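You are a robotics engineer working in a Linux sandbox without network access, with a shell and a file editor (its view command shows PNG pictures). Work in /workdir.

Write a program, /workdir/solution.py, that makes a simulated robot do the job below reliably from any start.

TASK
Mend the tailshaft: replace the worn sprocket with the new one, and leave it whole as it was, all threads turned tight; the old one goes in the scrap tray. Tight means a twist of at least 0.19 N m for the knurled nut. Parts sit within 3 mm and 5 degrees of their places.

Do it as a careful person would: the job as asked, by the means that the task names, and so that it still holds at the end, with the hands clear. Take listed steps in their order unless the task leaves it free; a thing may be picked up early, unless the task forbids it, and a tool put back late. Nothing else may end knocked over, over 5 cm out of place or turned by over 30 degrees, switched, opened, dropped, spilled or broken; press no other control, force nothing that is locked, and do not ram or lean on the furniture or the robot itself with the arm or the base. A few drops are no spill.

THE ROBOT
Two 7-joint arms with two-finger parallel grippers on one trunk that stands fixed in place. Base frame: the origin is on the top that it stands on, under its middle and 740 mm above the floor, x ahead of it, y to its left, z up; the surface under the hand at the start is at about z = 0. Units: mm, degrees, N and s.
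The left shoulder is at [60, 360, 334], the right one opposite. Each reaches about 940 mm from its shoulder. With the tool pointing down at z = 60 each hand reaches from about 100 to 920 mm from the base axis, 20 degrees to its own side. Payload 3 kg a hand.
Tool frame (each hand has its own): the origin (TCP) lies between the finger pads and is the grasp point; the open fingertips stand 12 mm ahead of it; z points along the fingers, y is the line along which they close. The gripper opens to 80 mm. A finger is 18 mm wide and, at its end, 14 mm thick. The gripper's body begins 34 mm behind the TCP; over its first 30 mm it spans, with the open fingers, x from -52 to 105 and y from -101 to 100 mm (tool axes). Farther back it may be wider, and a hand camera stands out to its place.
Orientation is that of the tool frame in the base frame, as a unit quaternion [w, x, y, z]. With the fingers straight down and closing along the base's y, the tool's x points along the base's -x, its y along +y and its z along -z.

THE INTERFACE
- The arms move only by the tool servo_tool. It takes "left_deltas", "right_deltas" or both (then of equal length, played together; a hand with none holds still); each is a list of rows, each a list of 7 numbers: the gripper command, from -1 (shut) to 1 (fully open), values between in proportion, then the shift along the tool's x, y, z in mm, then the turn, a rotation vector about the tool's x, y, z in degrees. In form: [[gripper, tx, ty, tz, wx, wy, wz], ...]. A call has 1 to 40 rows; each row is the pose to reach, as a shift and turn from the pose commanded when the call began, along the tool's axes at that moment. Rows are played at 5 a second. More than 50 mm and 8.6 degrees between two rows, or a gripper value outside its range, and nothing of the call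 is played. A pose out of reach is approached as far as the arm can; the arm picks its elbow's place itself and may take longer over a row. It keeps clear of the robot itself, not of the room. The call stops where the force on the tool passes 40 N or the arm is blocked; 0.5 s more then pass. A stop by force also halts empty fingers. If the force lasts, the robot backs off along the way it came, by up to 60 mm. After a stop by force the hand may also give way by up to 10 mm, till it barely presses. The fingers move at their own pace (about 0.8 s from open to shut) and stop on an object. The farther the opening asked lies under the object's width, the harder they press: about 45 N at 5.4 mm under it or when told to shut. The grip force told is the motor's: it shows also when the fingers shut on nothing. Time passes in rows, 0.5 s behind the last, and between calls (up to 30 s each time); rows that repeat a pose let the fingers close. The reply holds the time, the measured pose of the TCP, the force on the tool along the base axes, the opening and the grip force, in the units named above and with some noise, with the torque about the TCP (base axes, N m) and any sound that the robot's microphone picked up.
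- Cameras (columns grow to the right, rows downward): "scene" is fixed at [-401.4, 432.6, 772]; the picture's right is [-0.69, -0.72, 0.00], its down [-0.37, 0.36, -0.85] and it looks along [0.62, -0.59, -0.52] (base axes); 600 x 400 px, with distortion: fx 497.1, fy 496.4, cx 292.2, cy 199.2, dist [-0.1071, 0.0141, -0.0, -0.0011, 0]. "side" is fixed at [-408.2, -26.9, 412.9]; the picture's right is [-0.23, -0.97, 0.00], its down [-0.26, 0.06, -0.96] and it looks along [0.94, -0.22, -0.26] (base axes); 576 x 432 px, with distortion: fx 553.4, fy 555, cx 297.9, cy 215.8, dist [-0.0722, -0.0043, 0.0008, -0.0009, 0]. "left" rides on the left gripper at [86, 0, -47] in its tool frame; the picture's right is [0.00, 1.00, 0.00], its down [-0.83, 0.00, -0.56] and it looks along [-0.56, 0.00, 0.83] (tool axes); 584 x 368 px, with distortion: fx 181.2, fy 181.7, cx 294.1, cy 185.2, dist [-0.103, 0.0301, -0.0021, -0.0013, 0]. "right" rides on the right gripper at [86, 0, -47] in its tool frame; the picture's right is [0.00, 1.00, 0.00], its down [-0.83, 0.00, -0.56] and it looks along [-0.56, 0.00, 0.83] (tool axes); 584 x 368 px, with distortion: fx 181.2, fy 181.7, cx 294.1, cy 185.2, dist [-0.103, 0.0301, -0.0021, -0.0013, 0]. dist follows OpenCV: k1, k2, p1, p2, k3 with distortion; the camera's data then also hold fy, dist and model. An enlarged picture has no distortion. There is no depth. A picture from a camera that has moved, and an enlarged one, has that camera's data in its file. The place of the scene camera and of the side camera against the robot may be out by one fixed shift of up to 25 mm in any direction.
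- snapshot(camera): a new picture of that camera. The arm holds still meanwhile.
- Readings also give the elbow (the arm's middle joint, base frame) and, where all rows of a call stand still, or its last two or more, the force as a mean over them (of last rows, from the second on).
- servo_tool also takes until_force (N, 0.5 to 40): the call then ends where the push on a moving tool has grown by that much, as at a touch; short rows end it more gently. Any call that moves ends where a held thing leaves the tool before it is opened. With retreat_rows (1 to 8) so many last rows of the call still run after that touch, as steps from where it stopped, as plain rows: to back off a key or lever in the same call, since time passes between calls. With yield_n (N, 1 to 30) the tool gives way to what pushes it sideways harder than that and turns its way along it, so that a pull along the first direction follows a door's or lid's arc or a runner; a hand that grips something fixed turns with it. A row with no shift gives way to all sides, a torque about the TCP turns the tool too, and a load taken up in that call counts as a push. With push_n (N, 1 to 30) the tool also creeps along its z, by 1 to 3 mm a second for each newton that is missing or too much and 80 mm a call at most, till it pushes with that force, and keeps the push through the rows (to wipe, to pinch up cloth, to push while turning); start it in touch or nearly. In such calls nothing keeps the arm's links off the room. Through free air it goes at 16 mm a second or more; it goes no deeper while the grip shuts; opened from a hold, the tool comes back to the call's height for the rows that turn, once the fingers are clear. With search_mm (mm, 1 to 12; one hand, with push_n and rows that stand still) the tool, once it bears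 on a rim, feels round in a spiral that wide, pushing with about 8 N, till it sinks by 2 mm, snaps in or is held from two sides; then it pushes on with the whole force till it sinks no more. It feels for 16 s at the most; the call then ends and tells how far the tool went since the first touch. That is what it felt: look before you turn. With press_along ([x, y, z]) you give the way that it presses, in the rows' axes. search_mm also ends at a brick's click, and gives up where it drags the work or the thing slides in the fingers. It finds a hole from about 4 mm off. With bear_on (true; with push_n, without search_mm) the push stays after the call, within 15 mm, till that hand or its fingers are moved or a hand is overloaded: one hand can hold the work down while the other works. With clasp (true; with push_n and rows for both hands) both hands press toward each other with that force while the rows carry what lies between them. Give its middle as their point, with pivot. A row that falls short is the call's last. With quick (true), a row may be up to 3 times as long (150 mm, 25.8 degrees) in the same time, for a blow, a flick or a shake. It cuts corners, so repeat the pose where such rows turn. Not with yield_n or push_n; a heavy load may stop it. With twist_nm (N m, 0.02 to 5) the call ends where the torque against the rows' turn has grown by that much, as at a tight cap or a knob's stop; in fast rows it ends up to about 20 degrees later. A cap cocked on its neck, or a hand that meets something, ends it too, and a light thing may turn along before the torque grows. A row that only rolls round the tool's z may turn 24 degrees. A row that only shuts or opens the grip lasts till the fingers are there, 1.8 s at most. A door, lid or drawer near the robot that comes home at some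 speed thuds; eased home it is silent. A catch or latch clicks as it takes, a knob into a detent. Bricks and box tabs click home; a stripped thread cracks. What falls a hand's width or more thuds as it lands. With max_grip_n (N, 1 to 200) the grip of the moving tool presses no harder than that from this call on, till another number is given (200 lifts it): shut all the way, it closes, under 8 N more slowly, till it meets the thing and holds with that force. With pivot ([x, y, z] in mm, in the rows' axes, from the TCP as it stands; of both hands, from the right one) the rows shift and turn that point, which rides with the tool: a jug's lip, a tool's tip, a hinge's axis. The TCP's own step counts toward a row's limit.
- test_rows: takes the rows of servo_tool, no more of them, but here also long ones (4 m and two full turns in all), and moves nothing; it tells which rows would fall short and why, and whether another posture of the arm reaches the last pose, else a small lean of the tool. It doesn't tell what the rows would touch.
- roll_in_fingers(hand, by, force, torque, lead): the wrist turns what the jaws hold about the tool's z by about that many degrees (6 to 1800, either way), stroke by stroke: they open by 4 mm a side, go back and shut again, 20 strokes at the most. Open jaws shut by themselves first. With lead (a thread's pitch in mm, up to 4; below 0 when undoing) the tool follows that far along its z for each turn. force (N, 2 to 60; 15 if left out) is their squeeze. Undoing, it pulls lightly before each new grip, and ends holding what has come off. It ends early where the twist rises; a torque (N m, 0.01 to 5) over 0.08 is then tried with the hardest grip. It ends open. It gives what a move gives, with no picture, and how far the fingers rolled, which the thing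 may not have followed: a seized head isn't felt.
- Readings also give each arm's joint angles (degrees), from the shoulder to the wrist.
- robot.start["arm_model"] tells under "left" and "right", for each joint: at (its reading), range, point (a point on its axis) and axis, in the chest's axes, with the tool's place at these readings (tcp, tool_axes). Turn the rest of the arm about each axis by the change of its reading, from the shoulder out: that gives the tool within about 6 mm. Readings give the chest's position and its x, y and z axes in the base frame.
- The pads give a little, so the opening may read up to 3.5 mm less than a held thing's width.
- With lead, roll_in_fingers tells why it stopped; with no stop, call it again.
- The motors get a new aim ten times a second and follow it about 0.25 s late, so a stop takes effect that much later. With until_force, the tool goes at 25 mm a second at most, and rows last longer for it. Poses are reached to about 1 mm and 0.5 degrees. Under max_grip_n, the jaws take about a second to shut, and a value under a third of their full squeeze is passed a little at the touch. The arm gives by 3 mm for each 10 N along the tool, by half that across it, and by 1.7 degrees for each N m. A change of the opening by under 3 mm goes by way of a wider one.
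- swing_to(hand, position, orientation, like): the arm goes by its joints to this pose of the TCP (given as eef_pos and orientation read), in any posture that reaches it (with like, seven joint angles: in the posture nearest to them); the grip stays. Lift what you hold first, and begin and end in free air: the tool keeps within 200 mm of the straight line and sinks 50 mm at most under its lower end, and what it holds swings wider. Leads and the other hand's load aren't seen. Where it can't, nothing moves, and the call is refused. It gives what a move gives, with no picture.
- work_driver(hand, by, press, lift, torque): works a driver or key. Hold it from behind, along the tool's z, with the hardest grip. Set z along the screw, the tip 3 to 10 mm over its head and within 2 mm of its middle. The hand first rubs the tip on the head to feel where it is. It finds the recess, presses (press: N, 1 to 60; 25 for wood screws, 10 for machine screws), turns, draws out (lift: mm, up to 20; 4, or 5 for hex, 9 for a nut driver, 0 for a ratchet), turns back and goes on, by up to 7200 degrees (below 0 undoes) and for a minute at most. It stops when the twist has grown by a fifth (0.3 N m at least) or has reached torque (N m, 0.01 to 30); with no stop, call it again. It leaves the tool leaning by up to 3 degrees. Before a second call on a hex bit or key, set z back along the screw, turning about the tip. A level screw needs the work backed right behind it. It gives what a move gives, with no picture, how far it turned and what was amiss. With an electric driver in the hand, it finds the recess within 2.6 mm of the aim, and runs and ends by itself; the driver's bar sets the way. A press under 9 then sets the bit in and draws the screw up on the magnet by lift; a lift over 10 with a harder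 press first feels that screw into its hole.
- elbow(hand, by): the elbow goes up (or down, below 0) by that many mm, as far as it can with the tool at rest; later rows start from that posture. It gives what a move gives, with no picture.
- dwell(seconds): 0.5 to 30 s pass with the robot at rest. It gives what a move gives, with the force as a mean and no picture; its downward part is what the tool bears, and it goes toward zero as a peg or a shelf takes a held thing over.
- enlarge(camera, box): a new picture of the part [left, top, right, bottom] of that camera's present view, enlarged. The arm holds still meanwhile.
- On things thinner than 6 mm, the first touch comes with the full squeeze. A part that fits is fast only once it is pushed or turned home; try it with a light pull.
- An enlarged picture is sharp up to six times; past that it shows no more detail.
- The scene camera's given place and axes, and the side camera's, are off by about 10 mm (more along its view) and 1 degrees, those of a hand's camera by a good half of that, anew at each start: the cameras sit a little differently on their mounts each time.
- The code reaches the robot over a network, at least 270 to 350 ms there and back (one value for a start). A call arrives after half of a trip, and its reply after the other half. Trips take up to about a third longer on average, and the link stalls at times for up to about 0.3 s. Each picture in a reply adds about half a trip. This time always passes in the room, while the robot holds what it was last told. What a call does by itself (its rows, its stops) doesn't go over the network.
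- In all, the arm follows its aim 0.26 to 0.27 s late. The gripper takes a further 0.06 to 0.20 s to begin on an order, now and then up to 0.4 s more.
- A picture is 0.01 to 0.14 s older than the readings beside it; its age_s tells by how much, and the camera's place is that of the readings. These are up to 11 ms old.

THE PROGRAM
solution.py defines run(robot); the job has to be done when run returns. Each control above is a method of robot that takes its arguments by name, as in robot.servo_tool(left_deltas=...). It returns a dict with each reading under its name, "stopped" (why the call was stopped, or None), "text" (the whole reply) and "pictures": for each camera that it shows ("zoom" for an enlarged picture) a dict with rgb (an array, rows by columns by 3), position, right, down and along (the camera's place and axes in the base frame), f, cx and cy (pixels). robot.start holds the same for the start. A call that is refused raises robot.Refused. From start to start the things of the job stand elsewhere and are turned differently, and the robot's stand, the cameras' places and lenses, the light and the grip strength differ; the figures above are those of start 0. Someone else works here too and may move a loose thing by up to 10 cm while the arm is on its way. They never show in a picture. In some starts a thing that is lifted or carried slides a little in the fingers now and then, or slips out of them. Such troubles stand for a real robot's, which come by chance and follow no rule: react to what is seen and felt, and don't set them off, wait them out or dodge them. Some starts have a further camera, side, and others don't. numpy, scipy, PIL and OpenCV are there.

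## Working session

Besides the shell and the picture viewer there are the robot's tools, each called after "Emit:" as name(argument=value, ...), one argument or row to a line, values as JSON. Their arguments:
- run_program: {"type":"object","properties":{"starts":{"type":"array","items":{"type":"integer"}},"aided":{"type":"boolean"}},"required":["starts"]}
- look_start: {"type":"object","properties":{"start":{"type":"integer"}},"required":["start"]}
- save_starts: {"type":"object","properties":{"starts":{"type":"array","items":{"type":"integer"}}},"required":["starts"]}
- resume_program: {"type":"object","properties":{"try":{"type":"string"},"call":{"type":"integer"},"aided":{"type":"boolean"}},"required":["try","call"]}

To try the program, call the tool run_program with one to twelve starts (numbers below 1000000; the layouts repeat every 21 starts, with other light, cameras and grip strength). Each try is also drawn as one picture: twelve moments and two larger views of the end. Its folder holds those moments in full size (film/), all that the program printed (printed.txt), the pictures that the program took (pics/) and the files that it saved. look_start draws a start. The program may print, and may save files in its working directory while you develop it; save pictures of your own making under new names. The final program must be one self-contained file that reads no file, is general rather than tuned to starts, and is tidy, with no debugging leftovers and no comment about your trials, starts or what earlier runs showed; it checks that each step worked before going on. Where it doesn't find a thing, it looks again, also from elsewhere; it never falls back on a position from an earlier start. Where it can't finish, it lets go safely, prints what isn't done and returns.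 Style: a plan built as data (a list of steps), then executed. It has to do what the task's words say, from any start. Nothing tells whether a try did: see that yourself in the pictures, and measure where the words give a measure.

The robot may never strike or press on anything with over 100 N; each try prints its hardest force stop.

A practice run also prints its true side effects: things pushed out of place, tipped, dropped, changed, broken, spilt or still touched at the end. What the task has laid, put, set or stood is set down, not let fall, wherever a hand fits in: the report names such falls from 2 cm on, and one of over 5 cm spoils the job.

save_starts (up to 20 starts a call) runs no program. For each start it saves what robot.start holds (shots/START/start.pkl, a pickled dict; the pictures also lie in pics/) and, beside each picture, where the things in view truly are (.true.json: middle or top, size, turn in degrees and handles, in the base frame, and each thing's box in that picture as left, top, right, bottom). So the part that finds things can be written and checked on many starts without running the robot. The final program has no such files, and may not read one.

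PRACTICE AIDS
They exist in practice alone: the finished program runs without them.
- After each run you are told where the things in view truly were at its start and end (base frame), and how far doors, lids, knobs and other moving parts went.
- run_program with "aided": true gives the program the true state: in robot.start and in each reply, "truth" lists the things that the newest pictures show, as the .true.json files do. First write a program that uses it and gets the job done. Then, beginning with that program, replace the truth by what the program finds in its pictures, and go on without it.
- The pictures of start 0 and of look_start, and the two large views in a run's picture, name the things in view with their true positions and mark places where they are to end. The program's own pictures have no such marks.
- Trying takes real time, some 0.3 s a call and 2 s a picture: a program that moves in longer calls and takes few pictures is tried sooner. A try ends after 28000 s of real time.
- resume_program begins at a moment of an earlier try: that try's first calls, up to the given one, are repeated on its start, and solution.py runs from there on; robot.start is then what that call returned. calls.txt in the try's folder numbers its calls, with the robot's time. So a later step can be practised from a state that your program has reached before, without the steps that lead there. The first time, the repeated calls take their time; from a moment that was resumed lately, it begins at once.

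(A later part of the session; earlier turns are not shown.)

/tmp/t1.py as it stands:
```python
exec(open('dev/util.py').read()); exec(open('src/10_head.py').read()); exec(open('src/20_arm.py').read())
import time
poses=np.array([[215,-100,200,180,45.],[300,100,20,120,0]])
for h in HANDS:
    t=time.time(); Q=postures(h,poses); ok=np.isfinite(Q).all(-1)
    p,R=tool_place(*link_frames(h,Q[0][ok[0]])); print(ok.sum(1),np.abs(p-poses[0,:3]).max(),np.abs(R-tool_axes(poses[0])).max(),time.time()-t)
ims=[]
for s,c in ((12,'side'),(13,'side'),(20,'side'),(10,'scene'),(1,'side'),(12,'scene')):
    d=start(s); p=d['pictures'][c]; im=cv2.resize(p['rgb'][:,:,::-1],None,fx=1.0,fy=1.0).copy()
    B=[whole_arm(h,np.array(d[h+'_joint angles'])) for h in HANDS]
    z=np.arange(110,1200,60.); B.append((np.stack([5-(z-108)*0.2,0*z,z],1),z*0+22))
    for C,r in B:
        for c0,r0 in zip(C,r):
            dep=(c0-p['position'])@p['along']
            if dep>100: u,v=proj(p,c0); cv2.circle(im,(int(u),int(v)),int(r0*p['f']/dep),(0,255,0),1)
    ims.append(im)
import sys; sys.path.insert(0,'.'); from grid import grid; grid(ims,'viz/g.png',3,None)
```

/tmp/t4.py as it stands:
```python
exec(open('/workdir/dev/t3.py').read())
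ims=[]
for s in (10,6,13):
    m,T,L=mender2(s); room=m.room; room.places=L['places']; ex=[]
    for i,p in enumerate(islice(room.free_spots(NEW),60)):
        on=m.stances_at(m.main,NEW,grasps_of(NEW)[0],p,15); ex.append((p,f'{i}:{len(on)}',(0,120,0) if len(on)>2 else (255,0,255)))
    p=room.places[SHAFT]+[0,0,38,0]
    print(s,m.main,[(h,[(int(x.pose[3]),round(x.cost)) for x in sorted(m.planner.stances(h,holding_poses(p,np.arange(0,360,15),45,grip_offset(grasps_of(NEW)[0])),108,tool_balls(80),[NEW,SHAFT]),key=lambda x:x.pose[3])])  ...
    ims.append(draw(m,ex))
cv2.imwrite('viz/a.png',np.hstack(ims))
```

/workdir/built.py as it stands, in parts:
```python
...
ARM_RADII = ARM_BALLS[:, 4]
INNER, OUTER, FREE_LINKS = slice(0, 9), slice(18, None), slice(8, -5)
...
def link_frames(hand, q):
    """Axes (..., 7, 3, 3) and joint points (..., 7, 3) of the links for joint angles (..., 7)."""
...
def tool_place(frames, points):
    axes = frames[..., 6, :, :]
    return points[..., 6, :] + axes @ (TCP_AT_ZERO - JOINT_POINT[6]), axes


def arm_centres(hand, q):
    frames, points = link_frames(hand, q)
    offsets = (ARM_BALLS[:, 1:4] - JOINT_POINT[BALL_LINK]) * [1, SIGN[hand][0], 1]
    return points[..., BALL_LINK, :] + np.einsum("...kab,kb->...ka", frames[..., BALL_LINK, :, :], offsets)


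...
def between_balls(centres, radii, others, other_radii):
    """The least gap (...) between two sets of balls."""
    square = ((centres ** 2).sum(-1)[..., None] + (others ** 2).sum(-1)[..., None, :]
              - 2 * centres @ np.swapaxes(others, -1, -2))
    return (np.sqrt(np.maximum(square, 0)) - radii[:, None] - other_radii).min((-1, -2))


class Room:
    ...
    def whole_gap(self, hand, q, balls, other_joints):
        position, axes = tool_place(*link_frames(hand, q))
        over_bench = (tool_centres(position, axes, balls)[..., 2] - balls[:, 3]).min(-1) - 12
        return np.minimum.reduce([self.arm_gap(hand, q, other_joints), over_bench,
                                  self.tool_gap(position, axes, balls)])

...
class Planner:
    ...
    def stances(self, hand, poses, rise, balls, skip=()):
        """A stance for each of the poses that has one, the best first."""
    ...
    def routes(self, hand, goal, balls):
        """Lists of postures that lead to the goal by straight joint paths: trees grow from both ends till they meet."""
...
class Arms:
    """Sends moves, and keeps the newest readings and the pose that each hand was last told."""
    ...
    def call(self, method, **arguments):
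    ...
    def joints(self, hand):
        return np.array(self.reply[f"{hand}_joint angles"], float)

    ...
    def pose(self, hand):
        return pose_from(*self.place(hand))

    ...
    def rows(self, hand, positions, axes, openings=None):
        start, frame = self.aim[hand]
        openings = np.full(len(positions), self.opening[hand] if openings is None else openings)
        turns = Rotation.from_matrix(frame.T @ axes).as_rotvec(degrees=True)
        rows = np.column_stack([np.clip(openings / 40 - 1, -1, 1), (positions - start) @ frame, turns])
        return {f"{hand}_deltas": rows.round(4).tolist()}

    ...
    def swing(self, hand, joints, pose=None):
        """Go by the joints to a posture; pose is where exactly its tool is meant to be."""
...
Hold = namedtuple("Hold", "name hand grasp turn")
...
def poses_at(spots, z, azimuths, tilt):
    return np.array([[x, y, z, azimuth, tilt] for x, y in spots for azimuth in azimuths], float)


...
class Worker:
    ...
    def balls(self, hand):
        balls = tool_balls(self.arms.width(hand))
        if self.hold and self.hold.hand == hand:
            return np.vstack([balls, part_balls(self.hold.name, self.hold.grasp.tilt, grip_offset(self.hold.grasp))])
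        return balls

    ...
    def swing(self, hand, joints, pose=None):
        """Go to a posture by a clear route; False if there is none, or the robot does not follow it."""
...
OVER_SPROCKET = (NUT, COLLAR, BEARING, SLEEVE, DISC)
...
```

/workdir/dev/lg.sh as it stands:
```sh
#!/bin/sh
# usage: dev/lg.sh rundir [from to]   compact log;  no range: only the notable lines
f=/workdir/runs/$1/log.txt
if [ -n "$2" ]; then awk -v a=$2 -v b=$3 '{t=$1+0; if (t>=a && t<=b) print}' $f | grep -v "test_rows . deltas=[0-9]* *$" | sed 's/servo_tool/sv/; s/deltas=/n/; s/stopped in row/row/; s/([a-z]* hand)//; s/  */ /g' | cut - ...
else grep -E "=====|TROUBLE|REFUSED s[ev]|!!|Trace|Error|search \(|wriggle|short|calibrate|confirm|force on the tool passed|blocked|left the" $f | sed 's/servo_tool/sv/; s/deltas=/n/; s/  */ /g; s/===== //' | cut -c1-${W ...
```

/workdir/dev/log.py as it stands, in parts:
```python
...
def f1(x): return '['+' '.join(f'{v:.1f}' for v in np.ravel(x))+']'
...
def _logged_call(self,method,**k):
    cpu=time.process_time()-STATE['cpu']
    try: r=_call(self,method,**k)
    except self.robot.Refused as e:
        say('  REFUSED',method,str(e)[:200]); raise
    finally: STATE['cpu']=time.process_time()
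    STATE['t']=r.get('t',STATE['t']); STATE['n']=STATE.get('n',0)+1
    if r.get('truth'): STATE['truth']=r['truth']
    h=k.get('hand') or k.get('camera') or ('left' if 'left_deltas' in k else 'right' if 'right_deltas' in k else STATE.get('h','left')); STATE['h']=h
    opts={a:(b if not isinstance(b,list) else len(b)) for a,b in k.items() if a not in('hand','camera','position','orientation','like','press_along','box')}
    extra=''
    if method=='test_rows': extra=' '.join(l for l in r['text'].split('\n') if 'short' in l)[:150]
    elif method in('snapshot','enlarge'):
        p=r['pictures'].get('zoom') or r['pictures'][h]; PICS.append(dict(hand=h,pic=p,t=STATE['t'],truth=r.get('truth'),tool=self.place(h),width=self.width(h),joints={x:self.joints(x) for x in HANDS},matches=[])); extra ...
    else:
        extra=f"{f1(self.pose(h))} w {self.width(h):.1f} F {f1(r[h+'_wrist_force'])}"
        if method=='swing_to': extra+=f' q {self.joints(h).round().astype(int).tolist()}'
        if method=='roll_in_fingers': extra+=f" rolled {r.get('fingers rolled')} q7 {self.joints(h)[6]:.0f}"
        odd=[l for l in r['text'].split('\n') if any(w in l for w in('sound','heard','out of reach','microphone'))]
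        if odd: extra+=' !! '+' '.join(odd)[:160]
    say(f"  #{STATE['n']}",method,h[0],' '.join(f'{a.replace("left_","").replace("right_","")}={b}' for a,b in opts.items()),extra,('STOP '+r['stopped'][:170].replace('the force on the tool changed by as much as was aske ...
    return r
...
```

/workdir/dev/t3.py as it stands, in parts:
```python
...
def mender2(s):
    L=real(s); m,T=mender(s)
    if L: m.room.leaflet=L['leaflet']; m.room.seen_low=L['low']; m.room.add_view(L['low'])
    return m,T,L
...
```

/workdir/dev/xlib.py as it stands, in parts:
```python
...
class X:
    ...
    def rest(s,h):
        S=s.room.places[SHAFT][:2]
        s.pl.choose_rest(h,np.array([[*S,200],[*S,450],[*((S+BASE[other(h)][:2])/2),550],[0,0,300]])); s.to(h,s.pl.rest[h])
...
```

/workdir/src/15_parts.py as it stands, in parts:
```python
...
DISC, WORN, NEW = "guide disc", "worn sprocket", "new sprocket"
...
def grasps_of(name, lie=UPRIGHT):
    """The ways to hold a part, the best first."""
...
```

```bash
cd /workdir && dev/lg.sh 022_start19; W=210 dev/lg.sh 022_start19 690 760 | head -70
```

```text
0:fth 4:msh 
 4.8 calibrate ('left', 'knurled nut')
40:tknnut 205:tthcol 229:tshbea 253:tspsle 283:tgudis 311:lwospr 
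 370.9 confirm ('worn sprocket',)
370:pnespr 
 370.9 search ('new sprocket',)
425:pgudis 453:pspsle 487:pshbea 522:pthcol 553:pknnut 589:tknnut 627:tknnut 666:tknnut 705:tknnut 

 690.8 #316 swing_to l [215.5 -50.7 159.7 0.1 -0.1] w 80.0 F [0.4 0.4 0.8] q [39, 0, 30, 149, 0, 32, -111] 
 690.8 approach left [215.5 -50.5 137.5 45.0 0.0] rise 22 cost 44
 693.0 #317 swing_to l [215.3 -50.5 159.6 45.2 -0.1] w 80.0 F [0.4 0.5 0.4] q [39, 0, 31, 149, 1, 32, -66] 
 694.7 #318 swing_to l [215.3 -50.6 159.5 45.0 -0.2] w 80.0 F [0.8 0.5 0.7] q [39, 0, 31, 149, 1, 32, -66] 
 696.4 #319 swing_to l [215.3 -50.6 159.5 45.0 -0.2] w 80.0 F [0.1 0.0 0.2] q [39, 0, 31, 149, 1, 32, -66] 
 696.4 approach left [215.5 -50.5 137.5 90.0 0.0] rise 22 cost 44
 698.6 #320 swing_to l [215.1 -50.3 159.9 90.0 -0.1] w 80.0 F [0.0 -0.6 0.0] q [38, -1, 31, 149, 1, 32, -21] 
 700.3 #321 swing_to l [215.1 -50.4 159.9 89.8 -0.1] w 80.0 F [0.1 0.0 -0.1] q [38, -1, 31, 149, 1, 32, -22] 
 702.1 #322 swing_to l [215.1 -50.4 159.9 89.8 -0.1] w 80.0 F [0.7 0.2 -0.2] q [38, -1, 31, 149, 1, 32, -22] 
 702.1 recover ()
 703.2 #323 sv l n1 [215.1 -50.4 159.9 89.8 -0.1] w 80.0 F [-0.1 0.2 0.2] 
 705.5 #324 sv l n4 until_force=20 [215.8 -49.6 189.8 89.8 -0.1] w 80.0 F [0.5 0.1 -0.2] 
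 705.5 ===== tighten the knurled nut
 705.5 approach left [215.5 -50.5 137.5 90.0 0.0] rise 22 cost 30
 707.2 #325 swing_to l [215.5 -50.9 159.3 89.8 -0.0] w 80.0 F [-0.3 -0.4 0.5] q [38, 0, 31, 149, 1, 32, -21] 
 709.0 #326 swing_to l [215.5 -51.0 159.4 89.8 -0.1] w 80.0 F [-0.4 0.6 0.2] q [38, 0, 31, 149, 1, 32, -21] 
 710.9 #327 swing_to l [215.5 -51.0 159.5 89.8 -0.1] w 80.0 F [0.2 0.7 0.0] q [38, 0, 31, 149, 1, 32, -21] 
 710.9 approach left [215.5 -50.5 137.5 45.0 0.0] rise 22 cost 31
 713.1 #328 swing_to l [215.5 -51.2 159.1 45.0 -0.1] w 80.0 F [-0.6 0.1 -0.7] q [38, 0, 31, 149, 1, 32, -66] 
 715.0 #329 swing_to l [215.5 -51.2 159.2 45.2 -0.1] w 80.0 F [-1.2 -0.3 0.1] q [38, 0, 31, 149, 1, 32, -66] 
 716.7 #330 swing_to l [215.5 -51.2 159.2 45.2 -0.1] w 80.0 F [0.2 0.5 -0.2] q [38, 0, 31, 149, 1, 32, -66] 
 716.7 approach left [215.5 -50.5 137.5 0.0 0.0] rise 22 cost 34
 718.9 #331 swing_to l [215.5 -51.2 159.5 -0.1 -0.0] w 80.0 F [-0.4 -0.3 0.0] q [38, 0, 31, 149, 0, 32, -111] 
 720.8 #332 swing_to l [215.6 -51.2 159.5 0.1 0.0] w 80.0 F [0.4 0.7 0.5] q [38, 0, 31, 149, 0, 32, -111] 
 722.6 #333 swing_to l [215.6 -51.2 159.5 0.1 0.0] w 80.0 F [0.1 1.2 -0.7] q [38, 0, 31, 149, 0, 32, -111] 
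 722.6 approach left [215.5 -50.5 137.5 120.0 0.0] rise 22 cost 37
 726.5 #334 swing_to l [215.7 -50.4 159.5 119.9 -0.1] w 80.0 F [-0.1 0.3 0.2] q [37, -1, 32, 149, 1, 31, 9] 
 728.4 #335 swing_to l [215.7 -50.4 159.4 119.7 -0.1] w 80.0 F [-0.2 -0.6 0.0] q [37, -1, 32, 149, 1, 31, 8] 
 730.2 #336 swing_to l [215.7 -50.4 159.4 119.7 -0.1] w 80.0 F [-0.2 -0.1 -0.2] q [37, -1, 32, 149, 1, 31, 8] 
 730.2 approach left [215.5 -50.5 137.5 75.0 0.0] rise 22 cost 44
 732.4 #337 swing_to l [215.9 -50.4 159.1 74.8 -0.1] w 80.0 F [0.5 0.4 -0.3] q [38, 0, 32, 149, 1, 32, -37] 
 734.2 #338 swing_to l [215.9 -50.4 159.1 74.9 -0.1] w 80.0 F [-0.1 -0.3 -0.2] q [38, 0, 32, 149, 1, 32, -36] 
 736.1 #339 swing_to l [215.9 -50.4 159.1 74.9 -0.1] w 80.0 F [-0.2 -0.5 -0.4] q [38, 0, 32, 149, 1, 32, -36] 
 736.1 approach left [215.5 -50.5 137.5 30.0 0.0] rise 22 cost 44
 738.3 #340 swing_to l [215.4 -50.9 159.5 29.9 -0.1] w 80.0 F [0.4 0.2 0.3] q [38, 0, 31, 149, 1, 32, -81] 
 740.1 #341 swing_to l [215.4 -50.9 159.5 30.1 -0.1] w 80.0 F [0.2 0.0 -0.3] q [38, 0, 31, 149, 1, 32, -81] 
 741.9 #342 swing_to l [215.4 -50.9 159.5 30.1 -0.1] w 80.0 F [0.6 -0.1 -0.2] q [38, 0, 31, 149, 1, 32, -81] 
 745.3 #343 swing_to l [477.6 268.5 521.4 171.0 15.5] w 80.0 F [-0.3 0.3 -0.4] q [21, -12, -6, 102, -4, 106, 6] 
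 745.3 end {'scrap tray': '[357.5 -215.0 0.0 107.3]', 'tailshaft': '[215.5 -50.5 0.0 90.2]', 'worn sprocket': '[363.0 -211.2 4.0 153.0]', 'new sprocket': '[215.5 -50.5 38.0 270.2]', 'guide disc': '[215.5 -50.5 
```

```bash
cd /workdir && dev/lg.sh 022_start9 | cut -c1-200 | head -50; grep -E "^ *[0-9.]+ (pick|approach|set_down|TROUBLE)|match new|short|REFUSED" runs/022_start9/log.txt | awk '$1>380 && $1<600' | cut -c1-170 | head -90
```

```text
0:fth 4:msh 
 4.8 calibrate ('right', 'knurled nut')
38:tknnut 197:tthcol 225:tshbea 249:tspsle 275:tgudis 303:lwospr 
 357.6 confirm ('worn sprocket',)
357:pnespr 
 357.6 search ('new sprocket',)
439:pnespr 556:pgudis 586:pspsle 621:pshbea 656:pthcol 689:pknnut 720:tknnut 
 874.5 search ('knurled nut',)
874:sthwor 
 874.5 search ('worn sprocket',)

 383.9     match new sprocket from [36.9 -160.1 0.0 15.8] -> [36.7 -159.8 0.0 14.4] q 0.51 true [36.0, -161.0, 14.0] yaw -75.0 tilt 0
 391.9 set_down ('bench',)
 391.9 approach right [460.0 220.0 33.2 330.0 0.0] rise 40 cost 23
 406.1 set_down ('bench',)
 406.1 approach right [460.0 220.0 33.2 30.0 0.0] rise 40 cost 21
 439.3 set_down ('bench',)
 439.3 approach right [460.0 220.0 33.2 225.0 0.0] rise 40 cost 20
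 439.3 set_down ('bench',)
 439.3 approach right [460.0 220.0 33.2 285.0 0.0] rise 40 cost 20
 439.3 set_down ('bench',)
 439.3 approach right [460.0 220.0 33.2 180.0 0.0] rise 40 cost 21
 439.3 set_down ('bench',)
 439.3 approach right [460.0 220.0 33.2 75.0 0.0] rise 40 cost 22
 439.3 set_down ('bench',)
 439.3 approach right [460.0 220.0 33.2 135.0 0.0] rise 40 cost 24
 439.3 set_down ('bench',)
 439.3 approach right [440.0 280.0 33.2 330.0 0.0] rise 40 cost 27
 439.3 set_down ('bench',)
 439.3 approach right [440.0 280.0 33.2 240.0 0.0] rise 40 cost 27
 439.3 set_down ('bench',)
 439.3 approach right [440.0 280.0 33.2 15.0 0.0] rise 40 cost 27
 439.3 set_down ('bench',)
 439.3 approach right [440.0 280.0 33.2 60.0 0.0] rise 40 cost 27
 439.3 set_down ('bench',)
 439.3 approach right [440.0 280.0 33.2 285.0 0.0] rise 40 cost 27
 439.3 set_down ('bench',)
 439.3 approach right [440.0 280.0 33.2 195.0 0.0] rise 40 cost 27
 439.3 set_down ('bench',)
 439.3 approach right [520.0 220.0 33.2 240.0 0.0] rise 40 cost 28
 439.3 set_down ('bench',)
 439.3 approach right [520.0 220.0 33.2 0.0 0.0] rise 40 cost 28
 439.3 set_down ('bench',)
 439.3 approach right [520.0 220.0 33.2 45.0 0.0] rise 40 cost 28
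 439.3 set_down ('bench',)
 439.3 approach right [520.0 220.0 33.2 300.0 0.0] rise 40 cost 28
 439.3 set_down ('bench',)
 439.3 approach right [520.0 220.0 33.2 195.0 0.0] rise 40 cost 28
 439.3 set_down ('bench',)
 439.3 approach right [440.0 280.0 33.2 150.0 0.0] rise 40 cost 29
 439.3 set_down ('bench',)
 439.3 approach right [520.0 220.0 33.2 150.0 0.0] rise 40 cost 30
 439.3 set_down ('bench',)
 439.3 approach right [520.0 220.0 33.2 105.0 0.0] rise 40 cost 40
 439.3 set_down ('bench',)
 439.3 approach right [240.0 -80.0 33.2 45.0 0.0] rise 40 cost 42
 439.3 set_down ('bench',)
 439.3 approach right [240.0 -80.0 33.2 270.0 0.0] rise 40 cost 42
 439.3 set_down ('bench',)
 439.3 approach right [240.0 -80.0 33.2 315.0 0.0] rise 40 cost 42
 439.3 set_down ('bench',)
 439.3 approach right [240.0 -80.0 33.2 0.0 0.0] rise 40 cost 42
 439.3 set_down ('bench',)
 439.3 approach right [240.0 -80.0 33.2 225.0 0.0] rise 40 cost 42
 439.3 set_down ('bench',)
 439.3 approach right [240.0 -80.0 33.2 180.0 0.0] rise 40 cost 43
 439.3 set_down ('bench',)
 439.3 approach right [520.0 160.0 33.2 270.0 0.0] rise 40 cost 44
 509.7 pick new sprocket right tilt 45 w 70.0 pose [518.2 161.8 21.3 315.0 45.0] cost 10
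 509.7 approach right [518.2 161.8 21.3 315.0 45.0] rise 40 cost 10
 514.9     match new sprocket from [520.0 160.0 0.0 225.0] -> [521.0 163.4 0.0 224.0] q 0.63 true [521.0, 162.0, 14.0] yaw 135.0 tilt 0
 514.9 pick new sprocket right tilt 45 w 70.0 pose [519.3 165.2 21.3 314.0 45.0] cost 8
 514.9 approach right [519.3 165.2 21.3 314.0 45.0] rise 40 cost 8
 518.4     match new sprocket from [521.0 163.4 0.0 224.0] -> [521.0 163.4 0.0 224.1] q 0.64 true [521.0, 162.0, 14.0] yaw 135.0 tilt 0
 526.0 approach right [133.0 13.6 59.3 225.0 45.0] rise 108 cost 5
 556.2 pick guide disc right tilt 45 w 56.0 pose [322.1 318.8 16.4 150.0 45.0] cost 11
 556.2 approach right [322.1 318.8 16.4 150.0 45.0] rise 40 cost 11
 568.4 approach right [133.0 13.6 82.4 225.0 45.0] rise 80 cost 4
 586.8 pick spacer sleeve right tilt 45 w 28.0 pose [442.0 121.4 16.4 215.0 45.0] cost 11
 586.8 approach right [442.0 121.4 16.4 215.0 45.0] rise 40 cost 11
```

```bash
cd /workdir && cat dev/t3.py dev/t4.py
```

```text
# offline run of the planning part with the real survey results; draws a map
import sys,os,pickle
exec(open('/workdir/dev/t2.py').read().split("if __name__=='__main__':\n  rng")[0])
np.set_printoptions(precision=0,suppress=True,linewidth=160)
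def real(s):
    for f in (f'data/r20_{s}.pkl',f'data/r18_{s}.pkl'):
        if os.path.exists(f): return pickle.load(open(f,'rb'))
def mender2(s):
    L=real(s); m,T=mender(s)
    if L: m.room.leaflet=L['leaflet']; m.room.seen_low=L['low']; m.room.add_view(L['low'])
    return m,T,L
def draw(m,extra=(),k=0.55):
    room=m.room; S=room.places[SHAFT]; n=int(1000*k)
    X,Y=np.meshgrid(S[0]+500-np.arange(n)/k,S[1]+500-np.arange(n)/k,indexing='ij'); P=np.dstack([X,Y,0*X+1])
    im=np.full((n,n,3),255,'u1'); im[on_grid(room.seen_low*1.,P)>.5]=(230,210,190); im[on_grid(room.from_tall,P)<0]=(120,120,120); im[on_grid(room.from_walls,P)<0]=(60,60,60)
    if room.leaflet is not None: im[from_leaflet(P,room.leaflet)<0]=(150,220,220)
    im[beside_solids(P,np.vstack([room.solids(),MAST_PLATE])).min(-1)<0]=(0,0,160)
    def px(p): return int((S[1]+500-p[1])*k),int((S[0]+500-p[0])*k)
    for name,p in room.places.items(): cv2.putText(im,name.split()[0][:3],px(p),0,.4,(0,0,0))
    for p,t,c in extra: cv2.circle(im,px(p),2,c,-1); cv2.putText(im,t,px(p),0,.35,c)
    return im
# offline: the planning of the whole job, routes included
exec(open('/workdir/dev/t3.py').read())
def goto(m,st):
    h=st.hand; n=0
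    for hh,q in ((other(h),m.planner.rest[other(h)]),(h,st.joints)):
        if np.abs(m.arms.joints(hh)-q).max()>1:
            r=next(m.planner.routes(hh,q,m.balls(hh)),None); n=max(n,len(r)) if r else 99
            m.arms.reply[hh+'_joint angles']=q
    return n
def bring(m,name,goal):
    out=''; detour=45
    for k in range(5):
        hold,st,direct=m.best_grasp(name,goal,detour); n=goto(m,st); del m.room.places[name]; m.hold=hold=hold._replace(grasp=hold.grasp.landing or hold.grasp)
        st2,place=m.delivery(hold,goal if direct else BENCH); n2=goto(m,st2); m.room.places[name]=place; m.hold=None; m.room.lies[name]=UPRIGHT
        out+=f"{hold.hand[0]}{'T' if hold.grasp.width>60 else hold.grasp.tilt}:{st.cost:.0f}/{st2.cost:.0f}"+(f'({n},{n2})' if max(n,n2)>2 else '')+('' if direct else '>')
        if direct: return out
        detour*=2
    return out+'FAIL'
if __name__=='__main__':
  ims=[]
  for s in map(int,sys.argv[1:]):
    t=time.time(); m,T,L=mender2(s); out=[]
    try:
        for n in OVER_SPROCKET: out.append(bring(m,n,BENCH))
        out.append('| '+bring(m,WORN,TRAY)); ims.append(draw(m,k=.38))
        for n in (NEW,*reversed(OVER_SPROCKET)): out.append(bring(m,n,SHAFT))
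    except Exception as e: out.append(repr(e))
    print(s,m.main[0],*out,f'{time.time()-t:.0f}s',flush=True)
  if os.environ.get('DRAW'): ims+=[0*ims[0]]*(-len(ims)%4); cv2.imwrite('viz/a.png',np.vstack([np.hstack(ims[i:i+4]) for i in range(0,len(ims),4)]))
```

```bash
cd /workdir && W=230 dev/lg.sh 022_start9 357 440 | grep -v "set_down\|sightings" | head -42; echo ...; W=230 dev/lg.sh 022_start9 440 512 | head -20; cat dev/t2.py
```

```text
 357.6 #156 sv r n5 until_force=10 [304.6 83.4 87.1 -45.2 0.2] w 57.7 F [0.0 0.8 -0.2] 
 357.6 confirm ('worn sprocket',)
 357.6 #157 enlarge r pic 12 
 357.6 match worn sprocket from [305.0 83.5 4.0 165.0] -> [306.4 83.8 4.0 164.7] q 0.50 true [306.0, 83.0, 18.0] yaw 165.0 tilt 0
 357.6 match worn sprocket from [305.0 83.5 4.0 130.5] -> [307.6 80.1 4.0 140.2] q 0.42 true [306.0, 83.0, 18.0] yaw 165.0 tilt 0
 357.6 ===== put the new sprocket on
 357.6 search ('new sprocket',)
 357.6 #158 snapshot r pic 13 cpu 0.7
 357.6 #159 enlarge r pic 14 
 357.6 match new sprocket from [9.5 74.5 0.0 0.0] -> [2.9 73.6 0.0 -39.5] q 0.27 true [36.0, -161.0, 14.0] yaw -75.0 tilt 0
 357.6 match new sprocket from [9.5 74.5 0.0 172.2] -> [21.4 74.7 0.0 99.6] q 0.14 true [36.0, -161.0, 14.0] yaw -75.0 tilt 0
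 357.6 approach right [97.6 -162.8 230.0 210.0 30.0] rise 0 cost 25
 363.7 #160 swing_to r [97.6 -162.8 229.6 -150.1 29.7] w 57.7 F [-0.1 -0.3 1.0] q [52, -43, 14, 170, 24, 80, 20] cpu 0.5
 363.7 #161 snapshot r pic 15 
 363.7 #162 enlarge r pic 16 
 363.7 match new sprocket from [33.3 -157.2 0.0 0.0] -> [36.9 -160.1 0.0 15.8] q 0.63 true [36.0, -161.0, 14.0] yaw -75.0 tilt 0
 363.7 pick new sprocket right tilt 0 w 41.4 pose [36.9 -160.1 33.2 60.8 0.0] cost 28
 363.7 approach right [36.9 -160.1 33.2 60.8 0.0] rise 40 cost 28
 372.3 #163 swing_to r [181.5 -215.5 878.0 -176.4 -38.0] w 57.7 F [-0.7 -1.4 1.1] q [84, -21, 14, 69, -79, 147, 12] cpu 3.4
 376.0 #164 swing_to r [622.2 -18.0 663.0 61.1 159.4] w 57.7 F [0.3 -0.9 -0.5] q [100, -8, -55, 108, -124, 61, 20] 
 379.1 #165 swing_to r [144.8 16.7 246.3 26.5 -2.2] w 57.7 F [0.4 0.0 1.1] q [143, -24, -84, 142, -152, -25, 4] 
 381.1 #166 swing_to r [111.0 -166.4 83.5 42.6 -1.9] w 57.7 F [0.6 -1.3 0.3] q [129, 12, -63, 161, -149, -19, -6] 
 382.5 #167 swing_to r [37.0 -160.0 72.5 60.9 -0.1] w 57.7 F [-0.3 0.7 0.4] q [136, 10, -51, 163, -146, -14, -9] 
 383.9 #169 sv r n1 [37.2 -160.0 72.9 60.7 -0.2] w 57.7 F [0.4 -0.1 -0.4] 
 383.9 #170 enlarge r pic 17 
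 383.9 match new sprocket from [36.9 -160.1 0.0 15.8] -> [36.7 -159.8 0.0 14.4] q 0.51 true [36.0, -161.0, 14.0] yaw -75.0 tilt 0
 387.4 #171 sv r n6 until_force=5 [37.2 -159.3 33.2 59.4 -0.1] w 57.7 F [0.3 -0.1 0.3] 
 389.4 #172 sv r n2 max_grip_n=30.0 [37.1 -159.4 33.3 59.4 -0.2] w 41.2 F [0.0 -1.2 0.0] 
 391.9 #173 sv r n4 until_force=15 [36.5 -159.6 72.9 59.4 -0.2] w 41.2 F [-1.1 0.8 -1.4] 
 391.9 approach right [460.0 220.0 33.2 330.0 0.0] rise 40 cost 23
 406.1 #174 swing_to r [100.0 -133.9 67.6 53.6 -1.7] w 41.2 F [0.1 -0.3 -0.1] q [109, 14, -51, 164, -118, -18, -56] cpu 12.2
 406.1 approach right [460.0 220.0 33.2 30.0 0.0] rise 40 cost 21
 439.3 #175 swing_to r [330.7 76.0 244.9 58.1 38.1] w 41.2 F [-0.8 0.6 -0.2] q [92, 3, -47, 135, -115, -13, -72] cpu 30.2
 439.3 approach right [460.0 220.0 33.2 225.0 0.0] rise 40 cost 20
 439.3 approach right [460.0 220.0 33.2 285.0 0.0] rise 40 cost 20
 439.3 approach right [460.0 220.0 33.2 180.0 0.0] rise 40 cost 21
 439.3 approach right [460.0 220.0 33.2 75.0 0.0] rise 40 cost 22
 439.3 approach right [460.0 220.0 33.2 135.0 0.0] rise 40 cost 24
 439.3 approach right [440.0 280.0 33.2 330.0 0.0] rise 40 cost 27
 439.3 approach right [440.0 280.0 33.2 240.0 0.0] rise 40 cost 27
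 439.3 approach right [440.0 280.0 33.2 15.0 0.0] rise 40 cost 27
 439.3 approach right [440.0 280.0 33.2 60.0 0.0] rise 40 cost 27
...
 499.3 #176 swing_to r [358.7 244.8 322.3 0.2 57.6] w 41.2 F [0.1 -0.1 -1.7] q [80, 14, -9, 114, -82, 45, -34] 
 502.3 #177 swing_to r [520.5 160.6 73.2 -90.1 0.0] w 41.2 F [-0.1 -0.5 -0.7] q [47, 45, 2, 91, -2, 44, -40] 
 506.0 #179 sv r n9 until_force=3 [520.7 160.2 33.4 -90.0 0.2] w 41.2 F [0.4 -0.4 0.7] STOP row 9 : touch 
 507.2 #180 sv r n1 [520.7 160.3 33.4 -90.0 0.2] w 57.0 F [0.4 -0.2 0.0] 
 509.7 #181 sv r n4 until_force=10 [520.3 159.4 73.2 -90.0 0.2] w 57.0 F [0.5 -0.6 -0.1] 
 509.7 pick new sprocket right tilt 45 w 70.0 pose [518.2 161.8 21.3 315.0 45.0] cost 10
 509.7 approach right [518.2 161.8 21.3 315.0 45.0] rise 40 cost 10
 511.8 #182 swing_to r [518.0 161.6 101.5 -44.8 45.1] w 57.0 F [0.3 -1.3 -0.9] q [73, 52, -20, 81, -31, 64, -58] 
# offline feasibility of grasping NEW at its start place and at moved places
import sys,time,os
exec(open('/workdir/dev/t1.py').read().split("if __name__")[0].replace('class FakeArms','class FakeArms0'))
class R:
    Refused=KeyError
def mender(s):
    r=R(); r.start=start_of(s); m=Mender(r); T=truth(s); room=m.room; L=T.get('leaflet')
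    m.arms.reply=dict(m.arms.reply)
    room.leaflet=None if L is None else np.array([*L[0],L[1]]); room.add_view(true_low(T)); S,yaw=T['knurled nut']; room.set_shaft(S,yaw)
    room.places[NEW]=np.array([*T['new sprocket'][0],0,T['new sprocket'][1]]); room.places[TRAY]=np.array([*T['scrap tray'][0],0,T['scrap tray'][1]])
    for h in HANDS:
        m.planner.choose_rest(h,np.array([[*S,200],[*S,450],[*((S+BASE[other(h)][:2])/2),550],[*room.places[TRAY][:2],300],[*room.places[NEW][:2],300]]))
    rolls=[m.planner.roll(h,[*S,PARTS[NUT].seat+NUT_TCP],30)[0] for h in HANDS]
    m.main=min(filter(None,rolls),key=lambda st:st.cost).hand
    return m,T
def move(m,name,goal):
    hold,st,direct=m.best_grasp(name,goal,45); m.arms.reply[hold.hand+'_joint angles']=st.joints; del m.room.places[name]
    st2,place=m.delivery(hold,goal if direct else BENCH); m.room.places[name]=place; m.arms.reply[hold.hand+'_joint angles']=st2.joints
    return hold,st,direct,place
if __name__=='__main__':
  rng=np.random.default_rng(1)
  for s in map(int,sys.argv[1:]):
    t=time.time(); m,T=mender(s); room=m.room
    for n in OVER_SPROCKET: move(m,n,BENCH)
    move(m,WORN,TRAY); p0=room.places[NEW].copy(); out=[]; bad=[]
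    free=beside_solids(GRID,room.solids([NEW])).min(-1)
    k=0
    while k<14:
        p=p0+([0,0,0,0] if k==0 else [*rng.normal(0,1.5,2),0,0] if k<int(os.environ.get("NP",3)) else [*(rng.uniform(40,100)*heading(rng.uniform(0,360))),0,rng.uniform(0,90)])
        if k>=int(os.environ.get("NP",3)) and (on_grid(free,p[None,:3])[0]<43 or from_leaflet(p[:3],room.leaflet)<43 if room.leaflet is not None else on_grid(free,p[None,:3])[0]<43) or on_grid(room.off_bench,p[None,:3])[0]>-40 or room.in_tray(p): continue
        room.places[NEW]=p; k+=1
        try: hold,st,direct=m.best_grasp(NEW,SHAFT,45); out.append(f"{hold.hand[0]}{'T' if hold.grasp.width>60 else hold.grasp.tilt}/{st.cost:.0f}")
        except Trouble: out.append('XX'); bad.append(p[:2].round().astype(int).tolist())
    print(s,m.main[0],p0[:2].round(),*out,bad,f'{time.time()-t:.0f}s',flush=True)
```

```bash
cd /workdir && ls runs/022_start19; sed -n '316,320p' runs/022_start19/calls.txt | cut -c1-400; W=200 dev/lg.sh 022_start19 553 600 | head -40
```

```text
calls.txt
film
film.png
log.pkl
log.txt
pics
printed.txt
solution.py
316 690.8 s swing_to
317 693.0 s swing_to
318 694.7 s swing_to
319 696.4 s swing_to
320 698.6 s swing_to
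 553.2 #245 sv l n4 until_force=10 [214.1 -49.6 159.1 135.5 -0.3] w 42.3 F [0.3 1.4 -0.1] 
 553.2 ===== put the knurled nut on
 553.2 pick knurled nut left tilt 0 w 35.2 pose [360.0 60.0 13.6 495.0 0.0] cost 2
 553.2 approach left [360.0 60.0 13.6 495.0 0.0] rise 40 cost 2
 555.1 #246 swing_to l [258.9 -114.2 192.9 130.1 -17.4] w 42.3 F [-0.6 -0.1 0.1] q [56, 2, 12, 147, 13, 12, 7] 
 556.5 #247 swing_to l [359.7 60.5 53.4 135.0 -0.2] w 42.3 F [-0.4 0.0 1.3] q [43, 16, 2, 151, -1, 13, 1] 
 558.1 #249 sv l n1 [359.7 60.3 53.5 135.0 -0.2] w 51.2 F [0.7 0.1 -0.5] 
 558.1 #250 enlarge l pic 22 
 558.1 match knurled nut from [360.0 60.0 0.0 210.0] -> [360.8 58.5 0.0 210.0] q 0.63 true [360.0, 59.0, 8.0] yaw 108.0 tilt 0
 558.1 match knurled nut from [360.0 60.0 0.0 210.0] -> [364.2 54.7 0.0 210.0] q 0.36 true [360.0, 59.0, 8.0] yaw 108.0 tilt 0
 561.5 #251 sv l n6 until_force=5 [360.6 59.7 13.1 135.0 -0.2] w 51.2 F [-0.4 1.2 0.4] 
 563.6 #252 sv l n2 max_grip_n=30.0 [360.3 60.0 13.0 135.0 -0.2] w 35.4 F [-0.6 0.3 0.0] 
 566.1 #253 sv l n4 until_force=15 [360.2 57.4 52.6 135.0 -0.2] w 35.4 F [-0.5 0.2 -0.8] 
 566.1 start_nut ()
 566.1 approach left [215.5 -50.5 138.3 105.0 0.0] rise 21 cost 30
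 568.3 #254 swing_to l [260.6 36.5 182.1 133.3 10.2] w 35.4 F [0.3 -0.1 -0.4] q [48, -8, 12, 150, -6, 50, 19] 
 570.0 #255 swing_to l [215.1 -50.8 159.4 105.0 0.1] w 35.4 F [-0.7 0.1 -0.7] q [54, 0, 16, 149, 0, 32, -6] 
 572.6 #257 sv l n6 [215.9 -50.5 159.4 -171.7 -0.1] w 35.4 F [-0.4 -0.3 -1.1] 
 574.7 #258 sv l n7 until_force=3 [214.8 -50.6 142.5 -171.1 -0.1] w 35.4 F [-0.2 -0.1 -0.6] STOP row 5 : touch 
 574.7 feel_in ('left',)
 580.1 #259 sv l n2 push_n=8 search_mm=4 [214.5 -50.1 138.3 -171.1 -0.1] w 35.4 F [-1.3 0.1 -1.4] STOP row 2 : it sank and bears again, or is held from two sides; the commanded pose is now the measure
 583.4 #260 sv l n10 push_n=4 [215.5 -49.8 137.5 20.6 0.2] w 35.4 F [1.7 3.7 1.0] 
 584.7 #261 sv l n1 until_force=4 [215.5 -49.8 137.5 20.6 0.2] w 35.4 F [0.9 0.5 -0.9] STOP row 1 : touch 
 585.8 #262 sv l n1 until_force=20 [215.5 -49.8 137.5 20.6 0.2] w 35.4 F [0.3 -0.5 0.3] 
 587.1 #263 sv l n1 [215.4 -49.8 137.4 20.6 0.2] w 51.4 F [0.2 0.1 0.1] 
 589.0 #264 sv l n3 until_force=10 [216.1 -49.9 158.2 20.6 0.2] w 51.4 F [0.3 0.7 -0.3] 
 589.0 ===== tighten the knurled nut
 589.0 approach left [215.5 -50.5 137.5 30.0 0.0] rise 22 cost 30
 590.6 #265 swing_to l [216.1 -50.0 159.5 30.0 0.2] w 51.4 F [-1.2 0.4 0.3] q [42, -1, 27, 149, 0, 32, -81] 
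 592.3 #266 swing_to l [216.0 -50.1 159.4 30.0 0.2] w 51.4 F [0.2 -0.1 0.5] q [42, -1, 27, 149, 0, 32, -81] 
 593.9 #267 swing_to l [216.0 -50.1 159.4 30.0 0.2] w 51.4 F [-0.4 0.4 0.7] q [42, -1, 27, 149, 0, 32, -81] 
 593.9 approach left [215.5 -50.5 137.5 75.0 0.0] rise 22 cost 31
 596.2 #268 swing_to l [215.5 -50.1 159.2 75.0 0.2] w 51.4 F [0.4 0.0 0.2] q [41, 0, 28, 149, 0, 32, -36] 
 597.9 #269 swing_to l [215.5 -50.2 159.2 74.8 0.2] w 51.4 F [-0.2 -0.3 0.4] q [41, 0, 28, 149, 0, 32, -36] 
 599.7 #270 swing_to l [215.5 -50.2 159.2 74.8 0.2] w 51.4 F [0.1 0.2 -0.4] q [41, 0, 28, 149, 0, 32, -36] 
 599.7 approach left [215.5 -50.5 137.5 120.0 0.0] rise 22 cost 31
```

```bash
cd /workdir && cat > dev/t6.py <<'E'
exec(open('/workdir/dev/t3.py').read().replace("(f'data/r20_{s}.pkl',","(f'data/r22_{s}.pkl',f'data/r20_{s}.pkl',"))
m,T,L=mender2(9); room=m.room
for n,p in zip(OVER_SPROCKET,[(340,200),(400,160),(260,220),(442,121),(322,318)]): room.places[n]=np.array([*p,0,0.])
room.places[WORN]=np.array([306,83,4,0.]); del room.places[NEW]
m.hold=Hold(NEW,'right',grasps_of(NEW)[1],0.); m.arms.reply['right_gripper_width']=41
m.arms.reply['left_joint angles']=m.planner.rest['left']
for q in ([136,10,-51,163,-146,-14,-9],[109,14,-51,164,-118,-18,-56],[92,3,-47,135,-115,-13,-72]):
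    m.arms.reply['right_joint angles']=q=np.array(q,float); b=m.balls('right')
    c=arm_centres('right',q)
    print('gap',room.whole_gap('right',q,b,m.arms.joints('left')),'self',between_balls(c[OUTER],ARM_RADII[OUTER],c[INNER],ARM_RADII[INNER])-25)
    for st in m.planner.stances('right',poses_at([(460,220)],33,range(0,360,15),0),40,b)[:3]:
        t=time.time(); r=next(m.planner.routes('right',st.joints,b),None); print('  ',st.joints,r and len(r),f'{time.time()-t:.1f}s',flush=True)
E
python3 dev/t6.py; grep "swing_to l" runs/022_start9/log.txt | tail -2 | cut -c1-170
```

```text
gap 24.200837133691174 self 34.87543534648904
   [  52.   47.    4.   88.   -4.   45. -122.] 4 2.1s
   [52. 47.  4. 88. -4. 45. 73.] None 3.4s
   [ 52.  47.   4.  88.  -4.  45. -77.] 3 0.8s
gap 9.873260498046875 self 18.904967574564438
   [ 52.  47.   4.  88.  -4.  45. -47.] 2 12.3s
   [52. 47.  4. 88. -4. 45. -2.] 2 0.4s
   [ 52.  47.   4.  88.  -4.  45. -92.] 2 0.4s
gap 37.57620232520384 self 179.5772118745498
   [  52.   47.    4.   88.   -4.   45. -152.] 1 0.0s
   [  52.   47.    4.   88.   -4.   45. -182.] 1 0.0s
   [52. 47.  4. 88. -4. 45. 13.] 1 0.0s
   2.1   #1 swing_to l  [289.4 189.8 439.7 160.0 33.9] w 80.2 F [1.3 0.4 0.1] q [33, -27, -2, 128, 6, 112, 12]  
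  11.8   #7 swing_to l  [552.7 260.3 754.0 -141.5 -22.9] w 80.2 F [0.4 -0.8 0.6] q [18, -21, -5, 93, -1, 68, 58]  cpu 1.9
```

```bash
cd /workdir && sed -n '170,200p' runs/022_start9/calls.txt | cut -c1-200; wc -l runs/022_start*/calls.txt; for s in 6 9 10 11 13 15 2 14 16 17 19 20; do echo -n "$s:$(grep -c '^ *[0-9.]*   #' runs/022_start$s/log.txt) "; done
```

```text
170 384.2 s enlarge
171 387.4 s servo_tool
172 389.4 s servo_tool
173 391.9 s servo_tool
174 406.1 s swing_to
175 439.3 s swing_to
176 499.3 s swing_to
177 502.3 s swing_to
178 502.6 s test_rows
179 506.0 s servo_tool
180 507.2 s servo_tool
181 509.7 s servo_tool
182 511.8 s swing_to
183 513.1 s swing_to
184 513.4 s test_rows
185 514.9 s servo_tool
186 515.2 s enlarge
187 517.0 s swing_to
188 517.4 s test_rows
189 518.4 s servo_tool
190 518.7 s enlarge
191 521.9 s servo_tool
192 523.6 s servo_tool
193 526.0 s servo_tool
194 528.0 s swing_to
195 530.3 s swing_to
196 530.6 s test_rows
197 534.6 s servo_tool
198 548.3 s servo_tool
199 549.8 s servo_tool
200 551.0 s servo_tool
  303 runs/022_start10/calls.txt
  298 runs/022_start11/calls.txt
  324 runs/022_start13/calls.txt
  303 runs/022_start14/calls.txt
   80 runs/022_start15/calls.txt
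  304 runs/022_start16/calls.txt
  333 runs/022_start17/calls.txt
  343 runs/022_start19/calls.txt
  317 runs/022_start2/calls.txt
  298 runs/022_start20/calls.txt
  326 runs/022_start6/calls.txt
  329 runs/022_start9/calls.txt
 3558 total
6:326 9:329 10:303 11:298 13:324 15:80 2:317 14:303 16:304 17:333 19:343 20:298 
```

```bash
cd /workdir && sed -i 's/    except self.robot.Refused as e:/    except Refusal as e:/; s/say(.  REFUSED.,method,str(e)\[:200\]); raise/say("  REFUSED",method,str(e)[:260],f1(k.get("like",[]))); raise/' dev/log.py && python3 - <<'E'
s=open('/workdir/dev/log.py').read()
s=s.replace("""extra+=f' q {self.joints(h).round().astype(int).tolist()}'""","""extra+=f' q {self.joints(h).round().astype(int).tolist()}'+(' WANTED '+f1(k['like']) if np.abs(self.joints(h)-k['like']).max()>6 else '')""")
open('/workdir/dev/log.py','w').write(s)
E
cat built.py > solution.py; cat >> solution.py <<'E'

def run(robot):
    a=Arms(robot); np.set_printoptions(precision=0,suppress=True); q0=a.joints('right'); print(q0,a.joints('left'))
    goal=np.array([52,47,4,88,-4,45,13.])
    def go(q):
        try: print('ok',a.swing('right',q),q,a.joints('right'),a.pose('right')); return True
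        except Refusal as e: print(q,e)
    for q in (np.array([52,47,4,88,-4,45,-152.]),goal,q0+.5*(goal-q0),q0+.25*(goal-q0),q0+.1*(goal-q0)):
        if go(q): break
    go(goal)
E
```

```text
(no output)
```

Emit:
resume_program(
  try="runs/022_start9",
  call=175,
)

```text
start 9: the program ran to its end; ended at 441 s after 6 calls; force stops 0; side effects: ts sprocket is still touched; picture: runs/023_start9/film.png
truly, at the start (base frame, mm): guide disc middle [131.0, 11.0, 32.0], turned 45.0 degrees; new sprocket middle [36.0, -161.0, 14.0], turned -75.0 degrees; guide disc middle [131.0, 11.0, 72.0], turned 45.0 degrees; spacer sleeve middle [131.0, 11.0, 86.0], turned 45.0 degrees; shaft bearing middle [131.0, 11.0, 100.0], turned 45.0 degrees; thrust collar middle [131.0, 11.0, 110.0], turned 45.0 degrees; knurled nut middle [131.0, 11.0, 122.0], turned 45.0 degrees; worn sprocket middle [131.0, 11.0, 52.0], turned 45.0 degrees; scrap tray top [303.0, 79.0, 4.0], turned 81.0 degrees
truly, at the end (base frame, mm): guide disc middle [131.0, 11.0, 32.0], turned 45.0 degrees; new sprocket middle [375.0, 124.0, 240.0], turned -88.0 degrees; guide disc middle [319.0, 321.0, 6.0], turned -30.0 degrees; spacer sleeve middle [439.0, 119.0, 8.0], turned 31.0 degrees; shaft bearing middle [359.0, 220.0, 6.0], turned 15.0 degrees; thrust collar middle [280.0, 241.0, 4.0], turned -75.0 degrees; knurled nut middle [201.0, 140.0, 8.0], turned 81.0 degrees; worn sprocket middle [306.0, 83.0, 18.0], turned 165.0 degrees; scrap tray top [303.0, 79.0, 4.0], turned 81.0 degrees; scrap tray middle [303.0, 79.0, 15.0], turned 81.0 degrees
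[  94.    4.  -49.  134. -118.  -14.  -69.] [ 18. -21.  -5.  93.  -1.  68.  58.]
[  52.   47.    4.   88.   -4.   45. -152.] swing_to was refused (it found no way there; nothing moved)
[52. 47.  4. 88. -4. 45. 13.] swing_to was refused (it found no way there; nothing moved)
[ 73.  25. -22. 111. -61.  16. -28.] swing_to was refused (it found no way there; nothing moved)
[ 84.  15. -36. 122. -89.   1. -48.] swing_to was refused (it found no way there; nothing moved)
ok True [  90.    8.  -44.  129. -107.   -8.  -61.] [  91.    8.  -45.  130. -105.   -8.  -62.] [369. 116. 256.  42.  42.]
[52. 47.  4. 88. -4. 45. 13.] swing_to was refused (it found no way there; nothing moved)
```

```bash
cd /workdir && cat built.py > solution.py; cat >> solution.py <<'E'

def run(robot):
    a=Arms(robot); np.set_printoptions(precision=0,suppress=True); q0=a.joints('right'); print(q0,a.joints('left'))
    goal=np.array([52,47,4,88,-4,45,13.])
    Q=q0+np.linspace(0,1,21)[1:,None]*(goal-q0); P,A=tool_place(*link_frames('right',Q))
    print(P[::2].tolist().__len__(),P[::2].round().tolist())
    print(a.call('test_rows',**a.rows('right',P,A))['text'][:900])
    def go(q):
        try: print('ok',a.swing('right',q),q,a.joints('right'),a.pose('right')); return True
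        except Refusal as e: print(q,'refused')
    for q in Q[[1,2,3,4,5,6,7,9,12,15,19]]: go(q)
E
```

```text
(no output)
```

Emit:
resume_program(
  try="runs/022_start9",
  call=175,
)

```text
start 9: the program ran to its end; ended at 453 s after 12 calls; force stops 0; side effects: ts sprocket is still touched; picture: runs/024_start9/film.png
truly, at the start (base frame, mm): guide disc middle [131.0, 11.0, 32.0], turned 45.0 degrees; new sprocket middle [36.0, -161.0, 14.0], turned -75.0 degrees; guide disc middle [131.0, 11.0, 72.0], turned 45.0 degrees; spacer sleeve middle [131.0, 11.0, 86.0], turned 45.0 degrees; shaft bearing middle [131.0, 11.0, 100.0], turned 45.0 degrees; thrust collar middle [131.0, 11.0, 110.0], turned 45.0 degrees; knurled nut middle [131.0, 11.0, 122.0], turned 45.0 degrees; worn sprocket middle [131.0, 11.0, 52.0], turned 45.0 degrees; scrap tray top [303.0, 79.0, 4.0], turned 81.0 degrees
truly, at the end (base frame, mm): guide disc middle [131.0, 11.0, 32.0], turned 45.0 degrees; new sprocket middle [463.0, 222.0, 51.0], turned 90.0 degrees; guide disc middle [319.0, 321.0, 6.0], turned -30.0 degrees; spacer sleeve middle [439.0, 119.0, 8.0], turned 31.0 degrees; shaft bearing middle [359.0, 220.0, 6.0], turned 15.0 degrees; thrust collar middle [280.0, 241.0, 4.0], turned -75.0 degrees; knurled nut middle [201.0, 140.0, 8.0], turned 81.0 degrees; worn sprocket middle [306.0, 83.0, 18.0], turned 165.0 degrees; scrap tray top [303.0, 79.0, 4.0], turned 81.0 degrees; scrap tray middle [303.0, 79.0, 15.0], turned 81.0 degrees
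[  94.    4.  -49.  134. -118.  -14.  -69.] [ 18. -21.  -5.  93.  -1.  68.  58.]
10 [[350.0, 96.0, 250.0], [386.0, 133.0, 258.0], [419.0, 161.0, 260.0], [447.0, 183.0, 254.0], [471.0, 198.0, 240.0], [488.0, 206.0, 217.0], [498.0, 210.0, 188.0], [499.0, 212.0, 153.0], [491.0, 213.0, 117.0], [473.0, 217.0, 84.0]]
right hand would fall short: row 19, 20 (row 19: joint 5, 6 at its end (1 is at the shoulder); short by 6.0 mm and 134.0 degrees; another posture of the arm reaches the last pose)
ok True [  90.    8.  -44.  129. -107.   -8.  -61.] [  89.    8.  -43.  129. -108.   -8.  -59.] [368. 115. 255.  42.  42.]
ok True [  88.   10.  -41.  127. -101.   -5.  -57.] [  89.   11.  -43.  127. -102.   -5.  -55.] [386. 132. 257.  34.  43.]
ok True [ 86.  13. -38. 125. -95.  -2. -52.] [ 84.  12. -37. 125. -94.  -1. -53.] [403. 148. 260.  26.  43.]
ok True [ 84.  15. -36. 122. -89.   1. -48.] [ 81.  14. -32. 122. -90.   2. -49.] [418. 161. 260.  18.  43.]
ok True [ 82.  17. -33. 120. -84.   4. -44.] [ 80.  17. -32. 120. -84.   4. -44.] [434. 173. 258.   9.  41.]
ok True [ 79.  19. -30. 118. -78.   7. -40.] [ 77.  19. -28. 118. -79.   8. -40.] [447. 183. 253.  -0.  38.]
ok True [ 77.  21. -28. 115. -72.  10. -36.] [ 77.  21. -27. 115. -73.  10. -36.] [460. 192. 247. -10.  35.]
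ok True [ 73.  25. -22. 111. -61.  16. -28.] [ 72.  26. -22. 111. -62.  16. -28.] [481. 203. 229. -32.  24.]
ok True [ 67.  32. -15. 104. -44.  25. -16.] [ 66.  32. -14. 104. -44.  25. -16.] [499. 210. 188. -70.   5.]
ok True [ 60.  38.  -7.  97. -27.  33.  -3.] [ 60.  38.  -6.  97. -27.  34.  -3.] [ 496.  212.  135. -101.   -5.]
ok True [52. 47.  4. 88. -4. 45. 13.] [52. 47.  4. 88. -4. 45. 13.] [ 462.  221.   70. -135.   -0.]
```

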